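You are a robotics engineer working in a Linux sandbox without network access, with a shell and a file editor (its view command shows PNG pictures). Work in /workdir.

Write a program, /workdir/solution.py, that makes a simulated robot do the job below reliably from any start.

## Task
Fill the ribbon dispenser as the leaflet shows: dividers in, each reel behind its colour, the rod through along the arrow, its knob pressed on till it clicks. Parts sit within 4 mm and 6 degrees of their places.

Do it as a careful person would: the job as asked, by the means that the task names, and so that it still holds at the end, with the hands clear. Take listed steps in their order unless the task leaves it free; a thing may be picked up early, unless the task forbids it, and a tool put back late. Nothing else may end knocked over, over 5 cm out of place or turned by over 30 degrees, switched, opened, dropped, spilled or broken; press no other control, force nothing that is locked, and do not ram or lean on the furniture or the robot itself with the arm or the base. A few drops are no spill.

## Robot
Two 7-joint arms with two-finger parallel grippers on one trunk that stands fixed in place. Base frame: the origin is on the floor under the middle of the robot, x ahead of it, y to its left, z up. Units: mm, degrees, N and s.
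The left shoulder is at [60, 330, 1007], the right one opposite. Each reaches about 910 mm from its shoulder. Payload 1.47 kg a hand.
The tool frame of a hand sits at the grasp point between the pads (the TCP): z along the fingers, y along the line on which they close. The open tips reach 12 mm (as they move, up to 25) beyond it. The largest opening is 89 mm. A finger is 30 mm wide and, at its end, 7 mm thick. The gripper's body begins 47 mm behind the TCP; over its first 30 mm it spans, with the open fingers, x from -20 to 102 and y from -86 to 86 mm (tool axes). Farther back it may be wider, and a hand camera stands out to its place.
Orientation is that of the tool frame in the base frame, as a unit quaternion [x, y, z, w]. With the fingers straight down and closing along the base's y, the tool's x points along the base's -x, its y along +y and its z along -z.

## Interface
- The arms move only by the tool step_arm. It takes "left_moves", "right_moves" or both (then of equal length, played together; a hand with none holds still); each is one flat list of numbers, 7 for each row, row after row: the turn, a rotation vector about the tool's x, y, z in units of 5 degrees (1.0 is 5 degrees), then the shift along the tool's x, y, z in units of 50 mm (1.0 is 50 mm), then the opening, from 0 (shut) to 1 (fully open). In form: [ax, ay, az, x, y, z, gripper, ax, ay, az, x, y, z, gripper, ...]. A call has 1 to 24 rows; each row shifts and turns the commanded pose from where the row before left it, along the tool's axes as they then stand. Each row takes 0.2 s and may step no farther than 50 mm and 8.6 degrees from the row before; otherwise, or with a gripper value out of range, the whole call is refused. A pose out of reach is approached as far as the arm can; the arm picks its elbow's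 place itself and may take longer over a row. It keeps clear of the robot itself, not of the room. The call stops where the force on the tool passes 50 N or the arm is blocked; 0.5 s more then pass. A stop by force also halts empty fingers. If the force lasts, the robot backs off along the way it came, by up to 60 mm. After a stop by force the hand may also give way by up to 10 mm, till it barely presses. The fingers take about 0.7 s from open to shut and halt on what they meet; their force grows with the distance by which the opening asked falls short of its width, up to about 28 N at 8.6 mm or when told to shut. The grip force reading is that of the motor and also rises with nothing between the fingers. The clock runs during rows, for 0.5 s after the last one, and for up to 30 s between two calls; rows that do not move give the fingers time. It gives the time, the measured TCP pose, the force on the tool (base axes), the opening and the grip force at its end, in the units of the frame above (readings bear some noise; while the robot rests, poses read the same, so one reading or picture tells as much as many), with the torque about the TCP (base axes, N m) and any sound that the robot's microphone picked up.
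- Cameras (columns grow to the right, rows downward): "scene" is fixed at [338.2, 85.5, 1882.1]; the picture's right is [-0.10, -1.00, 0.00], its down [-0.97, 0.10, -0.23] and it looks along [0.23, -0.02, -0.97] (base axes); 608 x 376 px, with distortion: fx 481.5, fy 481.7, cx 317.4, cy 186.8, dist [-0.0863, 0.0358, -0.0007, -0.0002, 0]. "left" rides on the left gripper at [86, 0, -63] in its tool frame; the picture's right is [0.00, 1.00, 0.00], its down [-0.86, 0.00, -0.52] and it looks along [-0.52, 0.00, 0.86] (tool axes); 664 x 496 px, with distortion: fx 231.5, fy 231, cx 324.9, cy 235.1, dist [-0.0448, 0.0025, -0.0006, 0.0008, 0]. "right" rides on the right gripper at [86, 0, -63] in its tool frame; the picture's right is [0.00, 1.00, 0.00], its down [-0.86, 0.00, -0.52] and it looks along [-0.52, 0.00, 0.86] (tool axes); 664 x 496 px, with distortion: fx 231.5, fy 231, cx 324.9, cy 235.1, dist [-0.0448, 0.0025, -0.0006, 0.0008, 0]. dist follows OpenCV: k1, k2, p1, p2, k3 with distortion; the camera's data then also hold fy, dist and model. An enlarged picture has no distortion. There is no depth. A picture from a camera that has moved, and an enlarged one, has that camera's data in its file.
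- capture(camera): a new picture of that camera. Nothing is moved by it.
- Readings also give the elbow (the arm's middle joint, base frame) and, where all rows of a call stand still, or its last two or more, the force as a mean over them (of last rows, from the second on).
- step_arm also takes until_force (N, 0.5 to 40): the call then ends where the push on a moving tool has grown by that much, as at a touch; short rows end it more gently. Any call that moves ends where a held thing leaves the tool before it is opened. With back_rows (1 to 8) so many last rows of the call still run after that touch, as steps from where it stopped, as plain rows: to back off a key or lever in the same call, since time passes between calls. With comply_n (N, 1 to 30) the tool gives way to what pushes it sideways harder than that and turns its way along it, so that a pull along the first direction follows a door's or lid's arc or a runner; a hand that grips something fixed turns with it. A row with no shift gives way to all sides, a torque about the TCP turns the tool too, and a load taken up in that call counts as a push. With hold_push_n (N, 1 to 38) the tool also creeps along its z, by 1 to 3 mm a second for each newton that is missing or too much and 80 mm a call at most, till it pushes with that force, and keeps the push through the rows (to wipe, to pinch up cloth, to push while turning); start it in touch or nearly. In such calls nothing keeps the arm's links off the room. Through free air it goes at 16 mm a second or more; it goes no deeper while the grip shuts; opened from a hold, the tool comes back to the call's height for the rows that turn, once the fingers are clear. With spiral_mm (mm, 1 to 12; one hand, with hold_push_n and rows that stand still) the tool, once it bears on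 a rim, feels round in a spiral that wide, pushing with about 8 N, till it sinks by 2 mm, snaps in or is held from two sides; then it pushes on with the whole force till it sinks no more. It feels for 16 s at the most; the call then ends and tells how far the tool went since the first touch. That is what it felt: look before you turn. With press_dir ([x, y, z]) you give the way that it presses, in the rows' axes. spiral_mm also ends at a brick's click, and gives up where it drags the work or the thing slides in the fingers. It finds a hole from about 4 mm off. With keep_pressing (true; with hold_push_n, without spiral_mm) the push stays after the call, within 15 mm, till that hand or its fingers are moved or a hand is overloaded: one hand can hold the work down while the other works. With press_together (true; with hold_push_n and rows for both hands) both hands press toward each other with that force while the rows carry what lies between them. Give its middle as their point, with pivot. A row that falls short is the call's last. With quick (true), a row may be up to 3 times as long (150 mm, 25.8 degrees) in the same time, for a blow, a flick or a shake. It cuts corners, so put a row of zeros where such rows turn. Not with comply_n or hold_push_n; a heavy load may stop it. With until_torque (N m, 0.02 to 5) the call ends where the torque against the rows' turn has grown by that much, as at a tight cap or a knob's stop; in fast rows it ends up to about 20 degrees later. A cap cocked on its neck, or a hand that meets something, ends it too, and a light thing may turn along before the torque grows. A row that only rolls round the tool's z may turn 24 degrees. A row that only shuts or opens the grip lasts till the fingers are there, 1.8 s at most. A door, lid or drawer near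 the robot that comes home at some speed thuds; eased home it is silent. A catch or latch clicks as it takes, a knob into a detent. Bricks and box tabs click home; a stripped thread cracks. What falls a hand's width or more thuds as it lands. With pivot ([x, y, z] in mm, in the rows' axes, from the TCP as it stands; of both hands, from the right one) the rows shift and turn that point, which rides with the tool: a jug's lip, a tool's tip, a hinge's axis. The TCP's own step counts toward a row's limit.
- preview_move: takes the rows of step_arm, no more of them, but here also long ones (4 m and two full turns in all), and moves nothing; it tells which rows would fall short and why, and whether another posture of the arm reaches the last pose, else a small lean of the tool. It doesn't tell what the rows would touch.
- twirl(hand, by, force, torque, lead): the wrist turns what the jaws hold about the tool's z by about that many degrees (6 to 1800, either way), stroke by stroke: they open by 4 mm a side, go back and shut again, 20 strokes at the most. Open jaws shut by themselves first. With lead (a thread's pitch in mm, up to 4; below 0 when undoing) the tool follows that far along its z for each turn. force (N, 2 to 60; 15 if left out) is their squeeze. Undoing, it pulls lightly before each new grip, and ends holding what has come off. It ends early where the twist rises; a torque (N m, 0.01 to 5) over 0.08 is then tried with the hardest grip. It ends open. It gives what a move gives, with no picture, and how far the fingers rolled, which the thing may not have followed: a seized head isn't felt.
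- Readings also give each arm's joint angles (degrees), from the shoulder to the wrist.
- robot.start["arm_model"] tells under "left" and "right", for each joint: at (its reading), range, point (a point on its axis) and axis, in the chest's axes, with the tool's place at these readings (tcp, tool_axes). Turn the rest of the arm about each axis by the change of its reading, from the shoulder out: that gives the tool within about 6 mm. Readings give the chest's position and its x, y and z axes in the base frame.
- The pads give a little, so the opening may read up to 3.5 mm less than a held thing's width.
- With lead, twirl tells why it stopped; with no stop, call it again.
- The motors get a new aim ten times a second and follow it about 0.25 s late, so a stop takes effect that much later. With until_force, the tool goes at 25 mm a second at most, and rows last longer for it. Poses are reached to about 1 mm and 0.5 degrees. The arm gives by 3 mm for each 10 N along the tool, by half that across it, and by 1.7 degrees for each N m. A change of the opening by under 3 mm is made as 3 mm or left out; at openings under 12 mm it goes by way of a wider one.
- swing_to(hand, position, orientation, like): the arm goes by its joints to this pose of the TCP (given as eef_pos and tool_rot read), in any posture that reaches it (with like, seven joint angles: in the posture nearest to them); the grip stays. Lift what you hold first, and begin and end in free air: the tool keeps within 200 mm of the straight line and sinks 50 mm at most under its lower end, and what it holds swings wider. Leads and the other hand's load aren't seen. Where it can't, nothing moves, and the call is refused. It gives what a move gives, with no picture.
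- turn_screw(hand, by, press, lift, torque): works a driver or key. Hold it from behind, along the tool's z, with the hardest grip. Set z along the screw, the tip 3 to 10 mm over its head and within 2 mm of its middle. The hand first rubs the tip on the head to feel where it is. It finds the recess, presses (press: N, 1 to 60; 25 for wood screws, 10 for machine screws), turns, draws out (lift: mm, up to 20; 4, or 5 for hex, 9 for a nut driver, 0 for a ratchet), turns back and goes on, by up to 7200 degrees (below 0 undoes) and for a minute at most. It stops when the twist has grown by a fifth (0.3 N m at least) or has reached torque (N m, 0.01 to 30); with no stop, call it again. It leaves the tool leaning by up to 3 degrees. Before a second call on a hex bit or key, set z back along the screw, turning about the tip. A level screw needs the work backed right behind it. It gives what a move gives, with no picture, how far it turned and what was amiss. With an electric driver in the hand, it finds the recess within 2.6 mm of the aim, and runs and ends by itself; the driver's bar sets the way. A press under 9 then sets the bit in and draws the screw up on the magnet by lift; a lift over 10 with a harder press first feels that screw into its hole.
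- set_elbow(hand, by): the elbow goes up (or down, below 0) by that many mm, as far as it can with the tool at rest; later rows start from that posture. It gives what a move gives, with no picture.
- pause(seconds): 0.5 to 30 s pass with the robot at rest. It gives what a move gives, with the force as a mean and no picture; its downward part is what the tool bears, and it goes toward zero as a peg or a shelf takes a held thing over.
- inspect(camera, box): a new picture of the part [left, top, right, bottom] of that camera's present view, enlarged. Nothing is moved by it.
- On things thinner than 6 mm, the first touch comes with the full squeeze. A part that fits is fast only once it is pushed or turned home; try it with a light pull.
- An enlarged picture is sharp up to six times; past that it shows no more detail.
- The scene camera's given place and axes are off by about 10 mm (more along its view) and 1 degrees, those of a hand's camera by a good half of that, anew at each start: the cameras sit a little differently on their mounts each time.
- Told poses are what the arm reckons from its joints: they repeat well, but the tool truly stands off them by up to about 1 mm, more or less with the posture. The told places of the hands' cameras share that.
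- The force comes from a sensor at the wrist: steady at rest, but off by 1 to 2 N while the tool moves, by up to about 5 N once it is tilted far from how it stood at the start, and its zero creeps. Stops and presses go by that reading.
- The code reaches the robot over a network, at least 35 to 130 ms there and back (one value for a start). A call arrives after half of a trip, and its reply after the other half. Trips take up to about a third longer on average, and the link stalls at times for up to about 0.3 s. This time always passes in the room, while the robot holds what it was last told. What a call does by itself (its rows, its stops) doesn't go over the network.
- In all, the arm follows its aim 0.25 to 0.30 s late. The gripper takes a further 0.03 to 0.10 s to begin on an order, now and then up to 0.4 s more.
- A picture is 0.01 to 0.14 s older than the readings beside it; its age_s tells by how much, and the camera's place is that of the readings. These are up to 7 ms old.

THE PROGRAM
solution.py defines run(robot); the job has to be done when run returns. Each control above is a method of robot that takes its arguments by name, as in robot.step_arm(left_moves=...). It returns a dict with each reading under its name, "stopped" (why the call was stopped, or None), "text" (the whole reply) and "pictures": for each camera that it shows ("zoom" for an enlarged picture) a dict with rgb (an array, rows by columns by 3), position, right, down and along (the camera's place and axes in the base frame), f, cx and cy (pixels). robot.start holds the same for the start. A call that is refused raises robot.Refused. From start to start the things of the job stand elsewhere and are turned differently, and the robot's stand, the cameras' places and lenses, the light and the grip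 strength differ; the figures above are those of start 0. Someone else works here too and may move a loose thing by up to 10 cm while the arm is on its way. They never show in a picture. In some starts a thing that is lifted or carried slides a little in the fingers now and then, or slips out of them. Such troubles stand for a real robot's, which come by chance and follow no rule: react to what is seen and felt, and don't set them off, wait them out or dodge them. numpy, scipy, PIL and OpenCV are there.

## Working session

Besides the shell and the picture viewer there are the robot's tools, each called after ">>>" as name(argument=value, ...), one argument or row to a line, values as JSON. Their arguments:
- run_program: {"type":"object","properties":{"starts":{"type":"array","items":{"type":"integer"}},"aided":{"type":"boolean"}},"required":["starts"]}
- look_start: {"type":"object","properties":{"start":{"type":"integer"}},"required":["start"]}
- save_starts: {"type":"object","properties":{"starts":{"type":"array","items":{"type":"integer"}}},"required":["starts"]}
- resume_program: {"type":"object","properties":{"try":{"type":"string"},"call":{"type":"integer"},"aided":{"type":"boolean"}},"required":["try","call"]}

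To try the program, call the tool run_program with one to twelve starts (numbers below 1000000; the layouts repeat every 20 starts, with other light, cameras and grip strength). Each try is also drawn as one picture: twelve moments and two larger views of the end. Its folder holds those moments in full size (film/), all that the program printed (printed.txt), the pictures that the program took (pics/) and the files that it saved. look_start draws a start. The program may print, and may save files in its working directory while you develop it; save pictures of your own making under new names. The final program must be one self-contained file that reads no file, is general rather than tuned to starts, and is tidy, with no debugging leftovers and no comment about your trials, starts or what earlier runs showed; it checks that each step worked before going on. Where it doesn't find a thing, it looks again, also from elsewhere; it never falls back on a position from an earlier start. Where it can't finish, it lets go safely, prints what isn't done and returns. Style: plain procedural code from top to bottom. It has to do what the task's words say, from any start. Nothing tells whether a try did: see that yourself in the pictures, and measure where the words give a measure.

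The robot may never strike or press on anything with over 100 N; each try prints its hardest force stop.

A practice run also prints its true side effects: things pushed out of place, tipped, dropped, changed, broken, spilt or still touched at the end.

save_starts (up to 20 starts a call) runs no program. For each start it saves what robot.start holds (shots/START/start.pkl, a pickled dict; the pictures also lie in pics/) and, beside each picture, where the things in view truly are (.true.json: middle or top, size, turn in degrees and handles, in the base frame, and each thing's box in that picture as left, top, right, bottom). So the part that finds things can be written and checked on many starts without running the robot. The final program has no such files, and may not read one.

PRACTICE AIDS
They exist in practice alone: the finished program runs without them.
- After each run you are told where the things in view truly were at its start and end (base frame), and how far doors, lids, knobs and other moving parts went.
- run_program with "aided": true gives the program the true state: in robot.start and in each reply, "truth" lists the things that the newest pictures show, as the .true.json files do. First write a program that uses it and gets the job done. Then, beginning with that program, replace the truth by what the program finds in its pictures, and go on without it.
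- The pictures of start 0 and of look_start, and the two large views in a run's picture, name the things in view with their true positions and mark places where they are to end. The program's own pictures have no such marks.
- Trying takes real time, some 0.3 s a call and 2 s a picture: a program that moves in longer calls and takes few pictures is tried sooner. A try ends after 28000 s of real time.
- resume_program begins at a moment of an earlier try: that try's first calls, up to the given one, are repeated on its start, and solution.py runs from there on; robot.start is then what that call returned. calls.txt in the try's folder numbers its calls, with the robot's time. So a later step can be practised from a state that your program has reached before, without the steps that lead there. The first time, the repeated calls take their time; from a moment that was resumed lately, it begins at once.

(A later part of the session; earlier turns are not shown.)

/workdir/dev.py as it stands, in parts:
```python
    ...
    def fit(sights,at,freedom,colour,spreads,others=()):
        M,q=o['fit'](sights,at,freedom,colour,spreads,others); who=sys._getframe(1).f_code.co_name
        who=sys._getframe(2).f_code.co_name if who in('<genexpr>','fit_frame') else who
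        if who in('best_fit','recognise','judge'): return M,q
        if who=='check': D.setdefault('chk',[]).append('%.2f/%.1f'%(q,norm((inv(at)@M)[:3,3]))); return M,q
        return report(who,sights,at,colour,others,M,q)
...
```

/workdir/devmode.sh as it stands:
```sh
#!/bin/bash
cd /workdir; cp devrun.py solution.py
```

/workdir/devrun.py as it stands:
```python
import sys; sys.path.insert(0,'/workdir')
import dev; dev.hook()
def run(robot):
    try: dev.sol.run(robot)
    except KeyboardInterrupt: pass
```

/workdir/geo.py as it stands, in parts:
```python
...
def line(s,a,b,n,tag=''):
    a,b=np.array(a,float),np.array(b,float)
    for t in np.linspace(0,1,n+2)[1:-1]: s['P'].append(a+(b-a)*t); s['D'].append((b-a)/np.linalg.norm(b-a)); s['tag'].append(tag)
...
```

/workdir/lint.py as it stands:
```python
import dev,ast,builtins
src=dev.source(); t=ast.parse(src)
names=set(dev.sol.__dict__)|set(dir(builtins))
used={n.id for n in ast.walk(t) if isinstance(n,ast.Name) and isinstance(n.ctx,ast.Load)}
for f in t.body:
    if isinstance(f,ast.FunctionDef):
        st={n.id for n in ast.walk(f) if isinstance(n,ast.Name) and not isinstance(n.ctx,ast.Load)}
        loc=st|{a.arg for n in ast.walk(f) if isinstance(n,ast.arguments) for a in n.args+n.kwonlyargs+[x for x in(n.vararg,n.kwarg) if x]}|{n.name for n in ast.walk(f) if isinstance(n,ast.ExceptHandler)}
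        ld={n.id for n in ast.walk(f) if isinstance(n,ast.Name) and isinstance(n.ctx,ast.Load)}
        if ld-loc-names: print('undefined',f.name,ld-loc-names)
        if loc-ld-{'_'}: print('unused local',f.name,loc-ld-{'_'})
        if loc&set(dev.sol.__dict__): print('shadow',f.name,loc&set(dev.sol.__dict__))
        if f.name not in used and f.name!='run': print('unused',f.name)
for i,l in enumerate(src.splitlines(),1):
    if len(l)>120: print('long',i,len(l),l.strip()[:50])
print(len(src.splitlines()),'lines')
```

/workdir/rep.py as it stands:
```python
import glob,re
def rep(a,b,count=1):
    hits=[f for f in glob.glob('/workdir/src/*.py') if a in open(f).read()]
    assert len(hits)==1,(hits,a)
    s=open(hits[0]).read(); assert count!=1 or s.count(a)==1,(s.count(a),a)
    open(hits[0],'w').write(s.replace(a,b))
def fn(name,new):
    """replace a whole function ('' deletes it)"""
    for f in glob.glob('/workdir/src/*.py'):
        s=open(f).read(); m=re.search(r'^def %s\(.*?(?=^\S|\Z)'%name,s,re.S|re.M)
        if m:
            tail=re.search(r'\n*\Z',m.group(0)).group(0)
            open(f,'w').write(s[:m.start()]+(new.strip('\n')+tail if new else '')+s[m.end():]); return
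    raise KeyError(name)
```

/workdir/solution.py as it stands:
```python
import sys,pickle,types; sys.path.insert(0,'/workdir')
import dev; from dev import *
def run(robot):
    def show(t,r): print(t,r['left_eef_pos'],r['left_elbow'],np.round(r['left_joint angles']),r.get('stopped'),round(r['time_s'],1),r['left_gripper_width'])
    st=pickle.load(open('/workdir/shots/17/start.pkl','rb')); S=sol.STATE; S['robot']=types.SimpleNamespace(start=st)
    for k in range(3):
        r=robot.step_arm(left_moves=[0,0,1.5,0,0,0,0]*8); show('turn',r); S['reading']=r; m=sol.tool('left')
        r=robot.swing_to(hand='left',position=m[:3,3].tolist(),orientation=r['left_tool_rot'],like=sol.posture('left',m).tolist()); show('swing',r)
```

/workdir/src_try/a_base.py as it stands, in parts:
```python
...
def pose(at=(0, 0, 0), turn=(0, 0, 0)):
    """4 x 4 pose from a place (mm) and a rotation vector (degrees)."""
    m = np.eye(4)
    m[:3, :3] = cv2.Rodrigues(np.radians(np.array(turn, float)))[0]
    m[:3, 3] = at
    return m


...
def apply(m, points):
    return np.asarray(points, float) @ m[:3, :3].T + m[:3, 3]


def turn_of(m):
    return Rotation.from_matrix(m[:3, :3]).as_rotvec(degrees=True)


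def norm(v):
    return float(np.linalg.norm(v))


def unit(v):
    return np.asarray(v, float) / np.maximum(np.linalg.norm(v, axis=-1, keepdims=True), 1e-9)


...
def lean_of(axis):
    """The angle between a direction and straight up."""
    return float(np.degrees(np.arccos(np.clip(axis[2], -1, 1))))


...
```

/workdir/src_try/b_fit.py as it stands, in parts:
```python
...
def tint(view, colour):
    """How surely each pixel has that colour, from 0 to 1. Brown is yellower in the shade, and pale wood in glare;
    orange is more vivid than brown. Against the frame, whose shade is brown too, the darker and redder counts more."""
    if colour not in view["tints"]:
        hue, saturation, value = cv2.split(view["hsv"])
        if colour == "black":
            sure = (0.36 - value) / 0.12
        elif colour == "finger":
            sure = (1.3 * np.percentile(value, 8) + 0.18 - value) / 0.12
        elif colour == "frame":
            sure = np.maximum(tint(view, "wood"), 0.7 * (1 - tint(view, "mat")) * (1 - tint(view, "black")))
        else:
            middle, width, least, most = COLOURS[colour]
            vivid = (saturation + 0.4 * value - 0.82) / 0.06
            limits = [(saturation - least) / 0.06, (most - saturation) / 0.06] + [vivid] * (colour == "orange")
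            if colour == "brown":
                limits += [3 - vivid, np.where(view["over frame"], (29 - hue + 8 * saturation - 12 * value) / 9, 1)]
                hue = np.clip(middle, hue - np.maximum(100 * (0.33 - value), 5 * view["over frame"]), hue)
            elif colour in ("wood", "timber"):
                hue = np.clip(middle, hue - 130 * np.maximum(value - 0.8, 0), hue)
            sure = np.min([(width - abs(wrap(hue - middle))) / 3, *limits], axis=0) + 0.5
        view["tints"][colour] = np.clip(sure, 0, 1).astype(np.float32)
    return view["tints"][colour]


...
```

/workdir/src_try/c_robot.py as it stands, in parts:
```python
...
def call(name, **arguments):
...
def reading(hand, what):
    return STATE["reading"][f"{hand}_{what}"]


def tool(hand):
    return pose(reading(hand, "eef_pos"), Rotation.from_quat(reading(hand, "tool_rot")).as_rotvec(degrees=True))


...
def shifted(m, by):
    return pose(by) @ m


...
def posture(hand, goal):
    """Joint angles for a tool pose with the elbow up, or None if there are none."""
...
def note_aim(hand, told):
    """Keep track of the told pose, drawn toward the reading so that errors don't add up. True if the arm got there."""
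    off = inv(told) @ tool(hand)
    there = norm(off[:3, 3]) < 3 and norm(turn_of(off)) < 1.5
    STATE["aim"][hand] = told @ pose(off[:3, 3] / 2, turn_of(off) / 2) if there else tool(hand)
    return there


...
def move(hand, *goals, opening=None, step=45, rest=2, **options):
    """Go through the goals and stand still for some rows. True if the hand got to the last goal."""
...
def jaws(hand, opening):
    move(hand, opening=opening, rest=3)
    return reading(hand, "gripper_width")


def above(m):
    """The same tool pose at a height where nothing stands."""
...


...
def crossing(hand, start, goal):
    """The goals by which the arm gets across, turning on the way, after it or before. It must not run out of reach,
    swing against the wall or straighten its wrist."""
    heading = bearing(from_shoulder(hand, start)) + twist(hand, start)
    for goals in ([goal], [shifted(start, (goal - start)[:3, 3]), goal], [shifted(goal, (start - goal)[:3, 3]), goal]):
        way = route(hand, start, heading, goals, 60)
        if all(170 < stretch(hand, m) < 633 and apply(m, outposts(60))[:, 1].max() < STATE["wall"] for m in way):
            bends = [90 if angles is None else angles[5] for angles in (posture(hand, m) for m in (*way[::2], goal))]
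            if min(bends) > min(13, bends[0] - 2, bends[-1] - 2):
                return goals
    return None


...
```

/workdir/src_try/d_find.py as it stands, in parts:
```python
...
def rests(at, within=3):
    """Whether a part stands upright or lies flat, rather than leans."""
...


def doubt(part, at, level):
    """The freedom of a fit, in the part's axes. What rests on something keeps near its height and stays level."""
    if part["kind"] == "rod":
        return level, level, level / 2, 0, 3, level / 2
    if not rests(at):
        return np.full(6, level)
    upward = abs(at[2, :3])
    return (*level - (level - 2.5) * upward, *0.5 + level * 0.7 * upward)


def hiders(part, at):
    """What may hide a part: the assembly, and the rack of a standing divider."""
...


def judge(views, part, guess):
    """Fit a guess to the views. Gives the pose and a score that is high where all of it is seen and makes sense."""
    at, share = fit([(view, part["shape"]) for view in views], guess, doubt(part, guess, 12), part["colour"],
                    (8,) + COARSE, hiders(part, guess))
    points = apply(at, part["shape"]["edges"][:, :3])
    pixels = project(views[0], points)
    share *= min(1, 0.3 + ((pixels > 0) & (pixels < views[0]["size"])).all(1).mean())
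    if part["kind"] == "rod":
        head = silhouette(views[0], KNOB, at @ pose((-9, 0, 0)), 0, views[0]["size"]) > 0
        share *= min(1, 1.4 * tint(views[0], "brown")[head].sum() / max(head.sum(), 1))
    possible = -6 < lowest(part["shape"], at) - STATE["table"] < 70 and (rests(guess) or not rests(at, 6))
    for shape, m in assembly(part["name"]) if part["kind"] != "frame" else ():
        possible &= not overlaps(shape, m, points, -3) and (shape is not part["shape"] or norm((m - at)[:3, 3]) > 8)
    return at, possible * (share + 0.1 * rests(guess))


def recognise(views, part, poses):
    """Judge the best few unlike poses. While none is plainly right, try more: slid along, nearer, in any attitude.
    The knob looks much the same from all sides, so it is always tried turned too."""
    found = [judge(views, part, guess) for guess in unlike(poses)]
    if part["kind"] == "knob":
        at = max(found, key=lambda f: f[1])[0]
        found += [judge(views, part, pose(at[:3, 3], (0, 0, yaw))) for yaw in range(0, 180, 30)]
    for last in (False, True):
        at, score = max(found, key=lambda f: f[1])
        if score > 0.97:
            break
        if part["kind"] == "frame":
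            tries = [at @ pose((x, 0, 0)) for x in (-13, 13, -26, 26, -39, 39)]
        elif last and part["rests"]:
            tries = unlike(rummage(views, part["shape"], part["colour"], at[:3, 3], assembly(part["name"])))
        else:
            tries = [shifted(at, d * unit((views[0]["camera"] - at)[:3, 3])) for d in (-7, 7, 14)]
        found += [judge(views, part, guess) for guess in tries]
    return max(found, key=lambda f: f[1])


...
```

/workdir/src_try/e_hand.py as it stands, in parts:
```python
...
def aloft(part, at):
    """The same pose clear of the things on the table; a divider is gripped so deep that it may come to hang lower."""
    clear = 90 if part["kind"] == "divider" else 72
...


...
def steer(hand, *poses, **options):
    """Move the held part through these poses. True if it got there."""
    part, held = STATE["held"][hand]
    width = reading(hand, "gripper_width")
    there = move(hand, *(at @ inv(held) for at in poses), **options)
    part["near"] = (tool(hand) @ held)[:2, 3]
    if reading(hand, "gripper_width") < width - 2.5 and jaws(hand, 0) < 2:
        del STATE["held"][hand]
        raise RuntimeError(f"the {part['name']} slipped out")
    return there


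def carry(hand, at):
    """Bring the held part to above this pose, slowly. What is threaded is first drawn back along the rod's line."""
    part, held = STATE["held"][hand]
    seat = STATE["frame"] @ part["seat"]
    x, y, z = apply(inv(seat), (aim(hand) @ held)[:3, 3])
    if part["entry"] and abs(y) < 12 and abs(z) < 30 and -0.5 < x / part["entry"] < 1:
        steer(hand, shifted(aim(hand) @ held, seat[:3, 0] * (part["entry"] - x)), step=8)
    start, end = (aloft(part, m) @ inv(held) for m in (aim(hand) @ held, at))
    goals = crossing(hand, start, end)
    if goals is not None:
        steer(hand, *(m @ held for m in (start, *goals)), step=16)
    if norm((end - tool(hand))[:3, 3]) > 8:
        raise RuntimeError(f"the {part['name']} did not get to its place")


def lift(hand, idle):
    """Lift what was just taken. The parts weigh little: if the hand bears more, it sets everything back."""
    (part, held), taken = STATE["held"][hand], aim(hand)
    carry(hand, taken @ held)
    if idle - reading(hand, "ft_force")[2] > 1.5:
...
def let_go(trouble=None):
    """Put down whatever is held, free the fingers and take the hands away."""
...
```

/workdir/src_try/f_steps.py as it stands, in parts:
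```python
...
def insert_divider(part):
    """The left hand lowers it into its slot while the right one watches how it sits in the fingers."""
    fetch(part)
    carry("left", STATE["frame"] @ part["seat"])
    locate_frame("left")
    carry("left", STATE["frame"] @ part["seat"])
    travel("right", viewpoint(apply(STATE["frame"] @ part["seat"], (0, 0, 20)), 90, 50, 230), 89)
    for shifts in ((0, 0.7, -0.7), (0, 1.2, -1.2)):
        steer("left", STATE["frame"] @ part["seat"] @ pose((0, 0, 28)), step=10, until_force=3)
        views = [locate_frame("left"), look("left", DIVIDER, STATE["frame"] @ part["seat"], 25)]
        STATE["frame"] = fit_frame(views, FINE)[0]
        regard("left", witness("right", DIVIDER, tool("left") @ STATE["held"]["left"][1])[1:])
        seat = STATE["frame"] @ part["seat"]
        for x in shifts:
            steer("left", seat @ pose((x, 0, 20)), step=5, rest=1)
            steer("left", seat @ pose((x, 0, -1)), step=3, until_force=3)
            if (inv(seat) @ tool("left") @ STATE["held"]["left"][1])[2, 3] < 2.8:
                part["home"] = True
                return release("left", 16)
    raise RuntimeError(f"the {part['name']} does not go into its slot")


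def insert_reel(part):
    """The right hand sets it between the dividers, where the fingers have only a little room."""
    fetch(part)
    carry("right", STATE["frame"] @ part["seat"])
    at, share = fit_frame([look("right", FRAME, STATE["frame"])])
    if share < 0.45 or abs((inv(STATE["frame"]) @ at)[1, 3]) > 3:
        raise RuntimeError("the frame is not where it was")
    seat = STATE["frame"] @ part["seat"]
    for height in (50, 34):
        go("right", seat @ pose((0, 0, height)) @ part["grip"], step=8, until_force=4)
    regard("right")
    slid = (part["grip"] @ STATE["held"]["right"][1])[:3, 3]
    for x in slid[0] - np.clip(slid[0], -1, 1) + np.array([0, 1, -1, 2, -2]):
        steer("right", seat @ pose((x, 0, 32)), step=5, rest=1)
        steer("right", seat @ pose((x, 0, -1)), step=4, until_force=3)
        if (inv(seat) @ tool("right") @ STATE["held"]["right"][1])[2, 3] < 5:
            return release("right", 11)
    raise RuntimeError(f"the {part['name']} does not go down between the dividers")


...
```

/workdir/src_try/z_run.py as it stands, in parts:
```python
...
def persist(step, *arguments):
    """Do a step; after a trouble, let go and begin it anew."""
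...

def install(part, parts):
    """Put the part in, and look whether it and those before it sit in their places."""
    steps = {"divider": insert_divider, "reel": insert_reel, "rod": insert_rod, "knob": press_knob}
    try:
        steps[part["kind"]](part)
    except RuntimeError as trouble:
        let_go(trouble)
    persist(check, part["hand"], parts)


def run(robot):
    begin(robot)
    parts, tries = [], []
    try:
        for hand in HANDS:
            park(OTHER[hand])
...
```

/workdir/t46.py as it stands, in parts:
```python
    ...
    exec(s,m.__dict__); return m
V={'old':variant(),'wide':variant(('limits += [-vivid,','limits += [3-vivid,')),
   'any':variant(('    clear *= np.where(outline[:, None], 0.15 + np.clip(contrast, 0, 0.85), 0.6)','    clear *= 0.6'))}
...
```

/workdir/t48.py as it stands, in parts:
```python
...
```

```bash
cd /workdir; ./devmode.sh; cat > e1.py <<'E'
from rep import *
rep('limits += [-vivid,','limits += [3 - vivid,')
fn('travel','''
def swing(hand, goal):
    """Go by the joints to a pose in free air, ending with the elbow up."""
    call("swing_to", hand=hand, position=goal[:3, 3].tolist(), like=posture(hand, goal).tolist(),
         orientation=Rotation.from_matrix(goal[:3, :3]).as_quat().tolist())
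    if not note_aim(hand, goal):
        raise RuntimeError(f"the {hand} arm was stopped on its way")


def travel(hand, goal, opening=None):
    """With an empty hand: go up to where nothing stands, across by the joints, and down to the goal."""
    start, end = above(aim(hand)), above(goal)
    angles = posture(hand, end)
    if angles is None or posture(hand, goal) is None:
        raise RuntimeError(f"the {hand} arm does not reach {goal[:3, 3].round()}")
    if norm((goal - aim(hand))[:3, 3]) < 2 and norm(turn_of(inv(goal) @ aim(hand))) < 1:
        return None if opening in (None, 89 * STATE["opening"][hand]) else jaws(hand, opening)
    STATE["failed"].append(goal)
    if start[2, 3] > aim(hand)[2, 3] + 3:
        move(hand, start, rest=0)
    if norm((end - start)[:3, 3]) > 60 or abs(angles - reading(hand, "joint angles")).max() > 25:
        swing(hand, end)
    go(hand, end, goal, opening=opening, step=35)
    STATE["failed"].pop()
''')
rep('''    """The goals by which the arm gets across, turning''','''    """The poses by which the arm gets across, turning''')
rep('''bends[0] - 2, bends[-1] - 2):
                return goals
    return None''','''bends[0] - 2, bends[-1] - 2):
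                return way
    return []''')
fn('carry','''
def carry(hand, at):
    """Bring the held part to above this pose, slowly. What is threaded is first drawn back along the rod's line.
    In a long turn the elbow drifts sideways, so it is set up again on the way."""
    part, held = STATE["held"][hand]
    seat = STATE["frame"] @ part["seat"]
    x, y, z = apply(inv(seat), (aim(hand) @ held)[:3, 3])
    if part["entry"] and abs(y) < 12 and abs(z) < 30 and -0.5 < x / part["entry"] < 1:
        steer(hand, shifted(aim(hand) @ held, seat[:3, 0] * (part["entry"] - x)), step=8)
    start, end = (aloft(part, m) @ inv(held) for m in (aim(hand) @ held, at))
    way = crossing(hand, start, end)
    for first in range(0, len(way), 9):
        if first and abs(reading(hand, "joint angles")[2]) > 6 and posture(hand, aim(hand)) is not None:
            swing(hand, aim(hand))
        if not steer(hand, *(m @ held for m in way[first:first + 9]), step=16):
            break
    if norm((end - tool(hand))[:3, 3]) > 8:
        raise RuntimeError(f"the {part['name']} did not get to its place")
''')
rep('''    if reading(hand, "gripper_width") < width - 2.5 and jaws(hand, 0) < 2:''','''    if reading(hand, "gripper_width") < max(width - 2.5, 2) and jaws(hand, 0) < 2:''')
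rep('''            steer("left", seat @ pose((x, 0, 20)), step=5, rest=1)''','''            steer("left", seat @ pose((x, 0, 20)), step=5, rest=1, until_force=5)''')
rep('''        steer("right", seat @ pose((x, 0, 32)), step=5, rest=1)''','''        steer("right", seat @ pose((x, 0, 32)), step=5, rest=1, until_force=8)''')
fn('install','''
def install(part, parts):
    """Put the part in, and look whether it and those before it sit in their places; in doubt, from both sides."""
    steps = {"divider": insert_divider, "reel": insert_reel, "rod": insert_rod, "knob": press_knob}
    hands = [part["hand"]]
    try:
        steps[part["kind"]](part)
        hands.append(OTHER[part["hand"]])
    except RuntimeError as trouble:
        let_go(trouble)
    for hand in hands:
        persist(check, hand, parts)
        if part["name"] in STATE["seated"]:
            break
''')
rep('''    """Fit a guess to the views. Gives the pose and a score that is high where all of it is seen and makes sense."""
    at, share = fit([(view, part["shape"]) for view in views], guess, doubt(part, guess, 12), part["colour"],
                    (8,) + COARSE, hiders(part, guess))
''','''    """Fit a guess to the views; what comes out nearly level is tried again as level.
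    Gives the pose and a score that is high where all of it is seen and makes sense."""
    at, share = fit([(view, part["shape"]) for view in views], guess, doubt(part, guess, 12), part["colour"],
                    (8,) + COARSE, hiders(part, guess))
    if rests(at, 6) and not rests(guess):
        return judge(views, part, levelled(at))
''')
rep(''' - STATE["table"] < 70 and (rests(guess) or not rests(at, 6))''',''' - STATE["table"] < 70''')
rep('''def doubt(part, at, level):''','''def levelled(at):
    """The nearest pose that stands upright or lies flat."""
    axis = max(at[:3, 2], at[:3, 0], -at[:3, 0], key=lambda a: a[2])
    return pose(at[:3, 3], unit(np.cross(axis, (0, 0, 1))) * lean_of(axis)) @ pose(turn=turn_of(at))


def doubt(part, at, level):''')
rep('''            tries = [shifted(at, d * unit((views[0]["camera"] - at)[:3, 3])) for d in (-7, 7, 14)]
''','''            ways = [(at, -7), (at, 7), (at, 14), (levelled(at), 0), (levelled(at), 14)]
            tries = [shifted(m, d * unit((views[0]["camera"] - m)[:3, 3])) for m, d in ways]
''')
E
python e1.py; python lint.py; python t48.py; grep -n 'crossing(' src/*.py | cut -c1-160; (time python t34.py) 2>&1 | tail -15; SRC=src_023 python t34.py | tail -12
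```

```text
1588 lines
[644.0 446.4 764.1|-0.0 -3.1 -89.6] 0.9512396694214876
[644.0 446.4 764.1|-0.0 -3.1 -89.6] [643.9 447.6 761.2|0.0 -0.3 -90.0] 0.9243801652892562 750.0990009718032
[573.1 -78.7 769.8|53.2 90.0 143.5] 1.0444444444444445 [572.6 -79.9 768.4|127.8 89.6 -142.0] 0.9704225352112675
src/c_robot.py:176:def crossing(hand, start, goal):
src/e_hand.py:75:                if crossing(hand, *(aloft(part, end) @ inv(held) for end in (start, at))):
src/e_hand.py:224:    way = crossing(hand, start, end)
no guess runs/015_start14 168
no guess runs/015_start14 181
no guess runs/018_start1 133
015_start14 181 q1 0.83 q2 0.80 e 6.3 tilt 0/90 5s BAD
018_start10 126 q1 0.59 q2 0.55 e 8.5 tilt 0/13 6s BAD
30 cases 2 bad

real	1m14.970s
user	2m26.483s
sys	0m1.148s
no guess runs/015_start14 168
no guess runs/018_start1 133
no guess runs/015_start14 181
015_start14 168 q1 0.78 q2 0.59 e 5.8 tilt 8/90 5s BAD
015_start14 181 q1 0.83 q2 0.63 e 6.1 tilt 9/90 5s BAD
018_start10 126 q1 0.59 q2 0.53 e 6.1 tilt 17/13 6s BAD
018_start3 113 q1 0.80 q2 0.68 e 2.6 tilt 1/18 5s BAD
30 cases 4 bad
```

```bash
cd /workdir; cat > e1.py <<'E'
from rep import *
rep('''    start, end = (aloft(part, m) @ inv(held) for m in (aim(hand) @ held, at))
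    way = crossing(hand, start, end)
    for first in range(0, len(way), 9):
''','''    way = crossing(hand, *(aloft(part, m) @ inv(held) for m in (aim(hand) @ held, at)))
    if not way:
        raise RuntimeError(f"the {hand} arm has no way to bring the {part['name']} there")
    for first in range(0, len(way), 9):
''')
rep('''        if not steer(hand, *(m @ held for m in way[first:first + 9]), step=16):
            break
    if norm((end - tool(hand))[:3, 3]) > 8:
        raise RuntimeError(f"the {part['name']} did not get to its place")
''','''        leg = way[first:first + 9]
        steer(hand, *(m @ held for m in leg), step=16)
        if norm((leg[-1] - tool(hand))[:3, 3]) > 8:
            raise RuntimeError(f"the {part['name']} did not get to its place")
''')
E
python e1.py; python lint.py; rm -rf src_try; ./devmode.sh
```

```text
1589 lines
```

>>> run_program(
  starts=[120,122,123,124,125,126,127,128],
  aided=true,
)

```text
start 120: the program ran to its end; ended at 1134 s after 639 calls; force stops 0; side effects: none; picture: runs/028_start120/film.png
truly, at the start (base frame, mm): dispenser frame middle [581.0, -10.0, 768.0], turned 153.0 degrees; ribbon divider middle [687.0, 426.0, 768.0], turned -90.0 degrees; ribbon divider middle [687.0, 378.0, 768.0], turned -90.0 degrees; ribbon divider middle [687.0, 330.0, 768.0], turned -90.0 degrees; ribbon divider middle [687.0, 282.0, 768.0], turned -90.0 degrees; ribbon divider middle [687.0, 234.0, 768.0], turned -90.0 degrees; blue satin reel middle [670.0, -260.0, 771.0], turned -180.0 degrees; yellow satin reel middle [560.0, -335.0, 771.0], turned -180.0 degrees; red satin reel middle [560.0, -185.0, 771.0], turned -180.0 degrees; green satin reel middle [670.0, -185.0, 771.0], turned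 -180.0 degrees; purple satin reel middle [670.0, -335.0, 771.0], turned -180.0 degrees; orange satin reel middle [560.0, -260.0, 771.0], turned -180.0 degrees; ribbon rod middle [594.0, 330.0, 763.0], turned 0.0 degrees; rod end knob middle [535.0, 290.0, 762.0], turned -82.0 degrees; pink parts tray middle [635.0, 330.0, 752.0], turned -90.0 degrees
truly, at the end (base frame, mm): dispenser frame middle [536.0, 37.0, 768.0], turned -90.0 degrees; ribbon divider middle [646.0, -35.0, 742.0], turned -178.0 degrees; ribbon divider middle [536.0, 37.0, 773.0], turned -90.0 degrees; ribbon divider middle [535.0, -1.0, 773.0], turned -90.0 degrees; ribbon divider middle [536.0, -39.0, 773.0], turned -90.0 degrees; ribbon divider middle [172.0, 58.0, 48.0], turned 100.0 degrees; blue satin reel middle [670.0, -260.0, 771.0], turned -180.0 degrees; yellow satin reel middle [560.0, -335.0, 771.0], turned -180.0 degrees; red satin reel middle [560.0, -185.0, 771.0], turned -180.0 degrees; green satin reel middle [670.0, -185.0, 771.0], turned -180.0 degrees; purple satin reel middle [670.0, -335.0, 771.0], turned -180.0 degrees; orange satin reel middle [560.0, -260.0, 771.0], turned -180.0 degrees; ribbon rod middle [594.0, 329.0, 763.0], turned 0.0 degrees; rod end knob middle [535.0, 290.0, 762.0], turned -86.0 degrees; pink parts tray middle [635.0, 329.0, 752.0], turned -90.0 degrees; white reel tray middle [630.0, -260.0, 746.0], turned -90.0 degrees
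Trouble: the divider 2 slipped out.
Trouble: the fingers did not shut on the divider 2.
Trouble: the fingers did not shut on the divider 5.
Trouble: the divider 5 slipped out.
Trouble: the divider 4 is not where it was.
Trouble: the divider 4 is not where it was.
Trouble: the divider 4 is not where it was.
Trouble: the divider 4 slipped out.
Trouble: the fingers did not shut on the divider 4.
Trouble: the fingers did not shut on the divider 4.
Trouble: something heavy came up with the divider 4.
Stopped: the divider 4 does not go into its place. Not done: divider 4, divider 5, blue reel, yellow reel, red reel, green reel, purple reel, orange reel, rod, knob.

start 122: the program ran to its end; ended at 1094 s after 646 calls; force stops 0; side effects: none; picture: runs/028_start122/film.png
truly, at the start (base frame, mm): dispenser frame middle [521.0, 53.0, 768.0], turned -1.0 degrees; ribbon divider middle [587.0, 426.0, 768.0], turned -90.0 degrees; ribbon divider middle [587.0, 378.0, 768.0], turned -90.0 degrees; ribbon divider middle [587.0, 330.0, 768.0], turned -90.0 degrees; ribbon divider middle [587.0, 282.0, 768.0], turned -90.0 degrees; ribbon divider middle [587.0, 234.0, 768.0], turned -90.0 degrees; blue satin reel middle [557.0, -259.0, 771.0], turned -180.0 degrees; yellow satin reel middle [447.0, -335.0, 771.0], turned -180.0 degrees; red satin reel middle [447.0, -185.0, 771.0], turned -180.0 degrees; green satin reel middle [557.0, -184.0, 771.0], turned -180.0 degrees; purple satin reel middle [557.0, -334.0, 771.0], turned -180.0 degrees; orange satin reel middle [447.0, -260.0, 771.0], turned -180.0 degrees; ribbon rod middle [494.0, 330.0, 763.0], turned 0.0 degrees; rod end knob middle [435.0, 290.0, 762.0], turned -82.0 degrees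; pink parts tray middle [535.0, 330.0, 752.0], turned -90.0 degrees; white reel tray middle [517.0, -260.0, 746.0], turned -90.0 degrees
truly, at the end (base frame, mm): dispenser frame middle [543.0, 43.0, 768.0], turned -90.0 degrees; ribbon divider middle [544.0, 43.0, 773.0], turned -90.0 degrees; ribbon divider middle [543.0, 119.0, 773.0], turned -89.0 degrees; ribbon divider middle [543.0, 5.0, 773.0], turned -90.0 degrees; ribbon divider middle [544.0, -33.0, 773.0], turned -90.0 degrees; ribbon divider middle [543.0, 81.0, 773.0], turned -89.0 degrees; blue satin reel middle [545.0, 138.0, 776.0], turned 180.0 degrees; yellow satin reel middle [543.0, 99.0, 776.0], turned -180.0 degrees; red satin reel middle [543.0, 62.0, 776.0], turned -180.0 degrees; green satin reel middle [543.0, 24.0, 776.0], turned 1.0 degrees; purple satin reel middle [544.0, -14.0, 776.0], turned 1.0 degrees; orange satin reel middle [544.0, -52.0, 776.0], turned 1.0 degrees; ribbon rod middle [543.0, 46.0, 775.0], turned 0.0 degrees; rod end knob middle [543.0, -87.0, 775.0], turned -180.0 degrees; pink parts tray middle [544.0, 324.0, 752.0], turned -96.0 degrees; white reel tray middle [518.0, -260.0, 746.0], turned -90.0 degrees
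Trouble: something heavy came up with the divider 4.
Trouble: the fingers did not shut on the knob.
The dispenser is filled.

start 123: the program ran to its end; ended at 972 s after 587 calls; force stops 0; side effects: none; picture: runs/028_start123/film.png
truly, at the start (base frame, mm): dispenser frame middle [538.0, -88.0, 768.0], turned 14.0 degrees; ribbon divider middle [637.0, 276.0, 768.0], turned -90.0 degrees; ribbon divider middle [637.0, 228.0, 768.0], turned -90.0 degrees; ribbon divider middle [637.0, 180.0, 768.0], turned -90.0 degrees; ribbon divider middle [637.0, 132.0, 768.0], turned -90.0 degrees; ribbon divider middle [637.0, 84.0, 768.0], turned -90.0 degrees; blue satin reel middle [620.0, -410.0, 771.0], turned -180.0 degrees; yellow satin reel middle [510.0, -485.0, 771.0], turned -180.0 degrees; red satin reel middle [510.0, -335.0, 771.0], turned -180.0 degrees; green satin reel middle [620.0, -335.0, 771.0], turned -180.0 degrees; purple satin reel middle [620.0, -485.0, 771.0], turned -180.0 degrees; orange satin reel middle [510.0, -410.0, 771.0], turned -180.0 degrees; ribbon rod middle [544.0, 180.0, 763.0], turned 0.0 degrees; rod end knob middle [485.0, 140.0, 762.0], turned -82.0 degrees; white reel tray middle [580.0, -410.0, 746.0], turned -90.0 degrees; pink parts tray middle [585.0, 180.0, 752.0], turned -90.0 degrees
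truly, at the end (base frame, mm): dispenser frame middle [489.0, -113.0, 768.0], turned -90.0 degrees; ribbon divider middle [489.0, -37.0, 773.0], turned -90.0 degrees; ribbon divider middle [490.0, -75.0, 773.0], turned -90.0 degrees; ribbon divider middle [489.0, -113.0, 773.0], turned -90.0 degrees; ribbon divider middle [489.0, -189.0, 773.0], turned -90.0 degrees; ribbon divider middle [489.0, -151.0, 773.0], turned -90.0 degrees; blue satin reel middle [488.0, -19.0, 776.0], turned -180.0 degrees; yellow satin reel middle [489.0, -57.0, 776.0], turned -180.0 degrees; red satin reel middle [489.0, -95.0, 776.0], turned 180.0 degrees; green satin reel middle [490.0, -134.0, 776.0], turned -180.0 degrees; purple satin reel middle [490.0, -171.0, 776.0], turned -180.0 degrees; orange satin reel middle [490.0, -210.0, 776.0], turned 0.0 degrees; ribbon rod middle [489.0, -110.0, 775.0], turned 0.0 degrees; rod end knob middle [490.0, -243.0, 775.0], turned 1.0 degrees; white reel tray middle [580.0, -410.0, 746.0], turned -90.0 degrees; pink parts tray middle [585.0, 182.0, 752.0], turned -90.0 degrees
The dispenser is filled.

start 124: the program ran to its end; ended at 949 s after 570 calls; force stops 0; side effects: none; picture: runs/028_start124/film.png
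truly, at the start (base frame, mm): dispenser frame middle [541.0, 82.0, 768.0], turned -20.0 degrees; ribbon divider middle [636.0, 470.0, 768.0], turned -93.0 degrees; ribbon divider middle [634.0, 422.0, 768.0], turned -93.0 degrees; ribbon divider middle [631.0, 374.0, 768.0], turned -93.0 degrees; ribbon divider middle [629.0, 326.0, 768.0], turned -93.0 degrees; ribbon divider middle [626.0, 278.0, 768.0], turned -93.0 degrees; blue satin reel middle [611.0, -196.0, 771.0], turned 180.0 degrees; yellow satin reel middle [500.0, -270.0, 771.0], turned 180.0 degrees; red satin reel middle [502.0, -120.0, 771.0], turned 180.0 degrees; green satin reel middle [612.0, -121.0, 771.0], turned 180.0 degrees; purple satin reel middle [610.0, -271.0, 771.0], turned 180.0 degrees; orange satin reel middle [501.0, -195.0, 771.0], turned 180.0 degrees; ribbon rod middle [539.0, 379.0, 763.0], turned -3.0 degrees; rod end knob middle [477.0, 342.0, 762.0], turned -85.0 degrees; white reel tray middle [571.0, -195.0, 746.0], turned -90.0 degrees; pink parts tray middle [579.0, 377.0, 752.0], turned -93.0 degrees
truly, at the end (base frame, mm): dispenser frame middle [490.0, 97.0, 768.0], turned -90.0 degrees; ribbon divider middle [490.0, 136.0, 773.0], turned -90.0 degrees; ribbon divider middle [490.0, 173.0, 773.0], turned -90.0 degrees; ribbon divider middle [490.0, 97.0, 773.0], turned -90.0 degrees; ribbon divider middle [490.0, 21.0, 773.0], turned -90.0 degrees; ribbon divider middle [490.0, 60.0, 773.0], turned -90.0 degrees; blue satin reel middle [489.0, 191.0, 776.0], turned 180.0 degrees; yellow satin reel middle [490.0, 154.0, 776.0], turned 0.0 degrees; red satin reel middle [490.0, 116.0, 776.0], turned 0.0 degrees; green satin reel middle [489.0, 78.0, 776.0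], turned 1.0 degrees; purple satin reel middle [490.0, 39.0, 776.0], turned 0.0 degrees; orange satin reel middle [490.0, 2.0, 776.0], turned 0.0 degrees; ribbon rod middle [489.0, 100.0, 775.0], turned 0.0 degrees; rod end knob middle [490.0, -33.0, 775.0], turned 0.0 degrees; pink parts tray middle [579.0, 377.0, 752.0], turned -93.0 degrees; white reel tray middle [571.0, -195.0, 746.0], turned -90.0 degrees
The dispenser is filled.

start 125: the program ran to its end; ended at 918 s after 543 calls; force stops 0; side effects: none; picture: runs/028_start125/film.png
truly, at the start (base frame, mm): dispenser frame middle [461.0, -109.0, 768.0], turned -173.0 degrees; ribbon divider middle [537.0, 276.0, 768.0], turned -90.0 degrees; ribbon divider middle [537.0, 228.0, 768.0], turned -90.0 degrees; ribbon divider middle [537.0, 180.0, 768.0], turned -90.0 degrees; ribbon divider middle [537.0, 132.0, 768.0], turned -90.0 degrees; ribbon divider middle [537.0, 84.0, 768.0], turned -90.0 degrees; blue satin reel middle [510.0, -401.0, 771.0], turned 176.0 degrees; yellow satin reel middle [395.0, -468.0, 771.0], turned 176.0 degrees; red satin reel middle [405.0, -318.0, 771.0], turned 176.0 degrees; green satin reel middle [515.0, -326.0, 771.0], turned 176.0 degrees; purple satin reel middle [505.0, -475.0, 771.0], turned 176.0 degrees; orange satin reel middle [400.0, -393.0, 771.0], turned 176.0 degrees; ribbon rod middle [444.0, 180.0, 763.0], turned 0.0 degrees; rod end knob middle [385.0, 140.0, 762.0], turned -82.0 degrees; white reel tray middle [470.0, -398.0, 746.0], turned -94.0 degrees; pink parts tray middle [485.0, 180.0, 752.0], turned -90.0 degrees
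truly, at the end (base frame, mm): dispenser frame middle [494.0, -104.0, 768.0], turned -90.0 degrees; ribbon divider middle [493.0, -104.0, 773.0], turned -90.0 degrees; ribbon divider middle [493.0, -66.0, 773.0], turned -89.0 degrees; ribbon divider middle [492.0, -28.0, 773.0], turned -90.0 degrees; ribbon divider middle [494.0, -142.0, 773.0], turned -90.0 degrees; ribbon divider middle [494.0, -180.0, 773.0], turned -90.0 degrees; blue satin reel middle [493.0, -8.0, 776.0], turned -180.0 degrees; yellow satin reel middle [493.0, -47.0, 776.0], turned -179.0 degrees; red satin reel middle [493.0, -86.0, 776.0], turned -180.0 degrees; green satin reel middle [494.0, -123.0, 776.0], turned 0.0 degrees; purple satin reel middle [494.0, -161.0, 776.0], turned 1.0 degrees; orange satin reel middle [494.0, -200.0, 776.0], turned 0.0 degrees; ribbon rod middle [493.0, -101.0, 775.0], turned 0.0 degrees; rod end knob middle [494.0, -234.0, 775.0], turned -180.0 degrees; white reel tray middle [470.0, -398.0, 746.0], turned -94.0 degrees; pink parts tray middle [485.0, 183.0, 752.0], turned -89.0 degrees
The dispenser is filled.

start 126: the program ran to its end; ended at 937 s after 548 calls; force stops 0; side effects: none; picture: runs/028_start126/film.png
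truly, at the start (base frame, mm): dispenser frame middle [566.0, -27.0, 768.0], turned 117.0 degrees; ribbon divider middle [637.0, 376.0, 768.0], turned -90.0 degrees; ribbon divider middle [637.0, 328.0, 768.0], turned -90.0 degrees; ribbon divider middle [637.0, 280.0, 768.0], turned -90.0 degrees; ribbon divider middle [637.0, 232.0, 768.0], turned -90.0 degrees; ribbon divider middle [637.0, 184.0, 768.0], turned -90.0 degrees; blue satin reel middle [620.0, -310.0, 771.0], turned -180.0 degrees; yellow satin reel middle [510.0, -385.0, 771.0], turned -180.0 degrees; red satin reel middle [510.0, -235.0, 771.0], turned -180.0 degrees; green satin reel middle [620.0, -235.0, 771.0], turned -180.0 degrees; purple satin reel middle [620.0, -385.0, 771.0], turned -180.0 degrees; orange satin reel middle [510.0, -310.0, 771.0], turned -180.0 degrees; ribbon rod middle [544.0, 280.0, 763.0], turned 0.0 degrees; rod end knob middle [485.0, 240.0, 762.0], turned -82.0 degrees; white reel tray middle [580.0, -310.0, 746.0], turned -90.0 degrees; pink parts tray middle [585.0, 280.0, 752.0], turned -90.0 degrees
truly, at the end (base frame, mm): dispenser frame middle [593.0, -5.0, 768.0], turned -90.0 degrees; ribbon divider middle [592.0, 34.0, 773.0], turned -90.0 degrees; ribbon divider middle [592.0, 71.0, 773.0], turned -90.0 degrees; ribbon divider middle [592.0, -4.0, 773.0], turned -90.0 degrees; ribbon divider middle [592.0, -81.0, 773.0], turned -90.0 degrees; ribbon divider middle [592.0, -42.0, 773.0], turned -90.0 degrees; blue satin reel middle [591.0, 89.0, 776.0], turned 180.0 degrees; yellow satin reel middle [592.0, 51.0, 776.0], turned 0.0 degrees; red satin reel middle [593.0, 14.0, 776.0], turned 0.0 degrees; green satin reel middle [592.0, -25.0,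 776.0], turned 0.0 degrees; purple satin reel middle [591.0, -63.0, 776.0], turned 0.0 degrees; orange satin reel middle [593.0, -100.0, 776.0], turned 0.0 degrees; ribbon rod middle [592.0, -2.0, 775.0], turned 0.0 degrees; rod end knob middle [592.0, -135.0, 775.0], turned 6.0 degrees; white reel tray middle [580.0, -310.0, 746.0], turned -90.0 degrees; pink parts tray middle [585.0, 281.0, 752.0], turned -90.0 degrees
The dispenser is filled.

start 127: the program ran to its end; ended at 956 s after 594 calls; force stops 0; side effects: none; picture: runs/028_start127/film.png
truly, at the start (base frame, mm): dispenser frame middle [638.0, -136.0, 768.0], turned -31.0 degrees; ribbon divider middle [737.0, 276.0, 768.0], turned -90.0 degrees; ribbon divider middle [737.0, 228.0, 768.0], turned -90.0 degrees; ribbon divider middle [737.0, 180.0, 768.0], turned -90.0 degrees; ribbon divider middle [737.0, 132.0, 768.0], turned -90.0 degrees; ribbon divider middle [737.0, 84.0, 768.0], turned -90.0 degrees; blue satin reel middle [732.0, -396.0, 771.0], turned -179.0 degrees; yellow satin reel middle [624.0, -473.0, 771.0], turned -179.0 degrees; red satin reel middle [620.0, -323.0, 771.0], turned -179.0 degrees; green satin reel middle [730.0, -321.0, 771.0], turned -179.0 degrees; purple satin reel middle [734.0, -471.0, 771.0], turned -179.0 degrees; orange satin reel middle [622.0, -398.0, 771.0], turned -179.0 degrees; ribbon rod middle [644.0, 180.0, 763.0], turned 0.0 degrees; rod end knob middle [585.0, 140.0, 762.0], turned -82.0 degrees; pink parts tray middle [685.0, 180.0, 752.0], turned -90.0 degrees; white reel tray middle [692.0, -397.0, 746.0], turned -89.0 degrees
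truly, at the end (base frame, mm): dispenser frame middle [589.0, -88.0, 768.0], turned -90.0 degrees; ribbon divider middle [589.0, -11.0, 773.0], turned -90.0 degrees; ribbon divider middle [590.0, -50.0, 773.0], turned -90.0 degrees; ribbon divider middle [589.0, -125.0, 773.0], turned -90.0 degrees; ribbon divider middle [589.0, -163.0, 773.0], turned -90.0 degrees; ribbon divider middle [589.0, -88.0, 773.0], turned -90.0 degrees; blue satin reel middle [589.0, 7.0, 776.0], turned 180.0 degrees; yellow satin reel middle [589.0, -32.0, 776.0], turned -180.0 degrees; red satin reel middle [589.0, -69.0, 776.0], turned 180.0 degrees; green satin reel middle [589.0, -107.0, 776.0], turned 0.0 degrees; purple satin reel middle [589.0, -144.0, 776.0], turned 0.0 degrees; orange satin reel middle [590.0, -183.0, 776.0], turned 1.0 degrees; ribbon rod middle [589.0, -85.0, 775.0], turned 0.0 degrees; rod end knob middle [589.0, -218.0, 775.0], turned 2.0 degrees; white reel tray middle [693.0, -397.0, 746.0], turned -89.0 degrees; pink parts tray middle [685.0, 180.0, 752.0], turned -90.0 degrees
The dispenser is filled.

start 128: the program ran to its end; ended at 956 s after 588 calls; force stops 0; side effects: none; picture: runs/028_start128/film.png
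truly, at the start (base frame, mm): dispenser frame middle [574.0, -89.0, 768.0], turned -10.0 degrees; ribbon divider middle [687.0, 326.0, 768.0], turned -90.0 degrees; ribbon divider middle [687.0, 278.0, 768.0], turned -90.0 degrees; ribbon divider middle [687.0, 230.0, 768.0], turned -90.0 degrees; ribbon divider middle [687.0, 182.0, 768.0], turned -90.0 degrees; ribbon divider middle [687.0, 134.0, 768.0], turned -90.0 degrees; blue satin reel middle [674.0, -339.0, 771.0], turned -180.0 degrees; yellow satin reel middle [564.0, -414.0, 771.0], turned -180.0 degrees; red satin reel middle [564.0, -264.0, 771.0], turned -180.0 degrees; green satin reel middle [674.0, -264.0, 771.0], turned -180.0 degrees; purple satin reel middle [674.0, -414.0, 771.0], turned -180.0 degrees; orange satin reel middle [564.0, -339.0, 771.0], turned -180.0 degrees; ribbon rod middle [594.0, 230.0, 763.0], turned 0.0 degrees; rod end knob middle [535.0, 190.0, 762.0], turned -82.0 degrees; white reel tray middle [634.0, -339.0, 746.0], turned -90.0 degrees
truly, at the end (base frame, mm): dispenser frame middle [538.0, -49.0, 768.0], turned -90.0 degrees; ribbon divider middle [538.0, -11.0, 773.0], turned -90.0 degrees; ribbon divider middle [537.0, 27.0, 773.0], turned -90.0 degrees; ribbon divider middle [537.0, -49.0, 773.0], turned -90.0 degrees; ribbon divider middle [538.0, -127.0, 773.0], turned -90.0 degrees; ribbon divider middle [538.0, -87.0, 773.0], turned -90.0 degrees; blue satin reel middle [536.0, 46.0, 776.0], turned 1.0 degrees; yellow satin reel middle [538.0, 7.0, 776.0], turned 0.0 degrees; red satin reel middle [538.0, -31.0, 776.0], turned -180.0 degrees; green satin reel middle [538.0, -68.0, 776.0], turned 0.0 degrees; purple satin reel middle [538.0, -106.0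, 776.0], turned 0.0 degrees; orange satin reel middle [539.0, -144.0, 776.0], turned 0.0 degrees; ribbon rod middle [537.0, -46.0, 775.0], turned 0.0 degrees; rod end knob middle [538.0, -179.0, 775.0], turned 175.0 degrees; white reel tray middle [634.0, -339.0, 746.0], turned -90.0 degrees; pink parts tray middle [635.0, 230.0, 752.0], turned -90.0 degrees
Trouble: swing_to was refused: it found no way there; nothing moved.
The dispenser is filled.
```

```bash
cd /workdir && ls && wc -l src/* && cat lg.sh lg2.sh res.py && cp -r src src_028
```

```text
__pycache__
cal_fing.pkl
cal_frames.pkl
cal_mounts.pkl
dev.py
devmode.sh
devrun.py
e1.py
final.sh
frame_x.npy
ft.py
ft2.py
g_fing.pkl
g_fing.py
g_frame.py
g_parts.py
geo.py
gfit.py
inject_off.json
lg.sh
lg2.sh
lib0.py
lib1.py
lint.py
m1.py
mont.py
my
pics
reg.py
rep.py
res.py
runs
shots
solution.py
src
src_016
src_019
src_023
src_planA
start0
t1.py
t10.py
t11.py
t12.py
t13.py
t14.py
t15.py
t16.py
t17.py
t18.py
t19.py
t2.py
t20.py
t21.py
t22.py
t23.py
t24.py
t25.py
t26.py
t27.py
t28.py
t3.py
t30.py
t31.py
t32.py
t33.py
t34.py
t35.py
t36.py
t37.py
t38.py
t39.py
t4.py
t40.py
t41.py
t42.py
t43.py
t44.py
t45.py
t46.py
t47.py
t48.py
t49.py
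t5.py
t6.py
t7.py
t8.py
t9.py
tchk.py
tcol.py
treach.py
  123 src/a_base.py
   75 src/a_model.py
  188 src/b_fit.py
  271 src/c_robot.py
  318 src/d_find.py
  300 src/e_hand.py
  251 src/f_steps.py
   63 src/z_run.py
 1589 total
#!/bin/bash
# lg.sh RUN START FROM TO : compact log
awk "/$3/,/${4:-ZZZZ}/" /workdir/runs/$(printf %03d $1)_start$2/log.txt | grep -v -E '^ c[0-9]+ (travel|calibrate|release) ' | sed 's/the force on the tool changed.*got/F/; s/ j \[.*\]//; s/\] \[[^]]*\] w/] w/; s/ moved \[[^]]*\]//; s/ vs truth/ vs/; s/  */ /g' | cut -c1-${W:-170}
#!/bin/bash
# terse log: lg2.sh RUN START FROM TO
W=400 /workdir/lg.sh "$@" | grep -v -E ' judge |witness FRAME|insert_divider FRAME|^ c[0-9]+ find|^>> let_go|^>> find|^>> free_spot' | sed -E 's/ err \[[^]]*\]//; s/; the commanded.*//; s/ pics / /; s/ yaw / y/; s/ tilt / t/; s/ribbon //; s/DIVIDER/DIV/; s/\.0\b//g' | awk '/locate_frame/ && !/q0.[0-7]/{next} {print}' | cut -c1-${W:-130}
"""summary of a run from the logs"""
import sys,glob,re
for d in sorted(glob.glob('/workdir/runs/%03d_*'%int(sys.argv[1])),key=lambda d:int(d.split('start')[1])):
    L=open(d+'/log.txt').read()
    print(d.split('_')[1],open(d+'/calls.txt').read().splitlines()[-1].split()[:2],re.findall(r'PRINT (.*)',L))
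```

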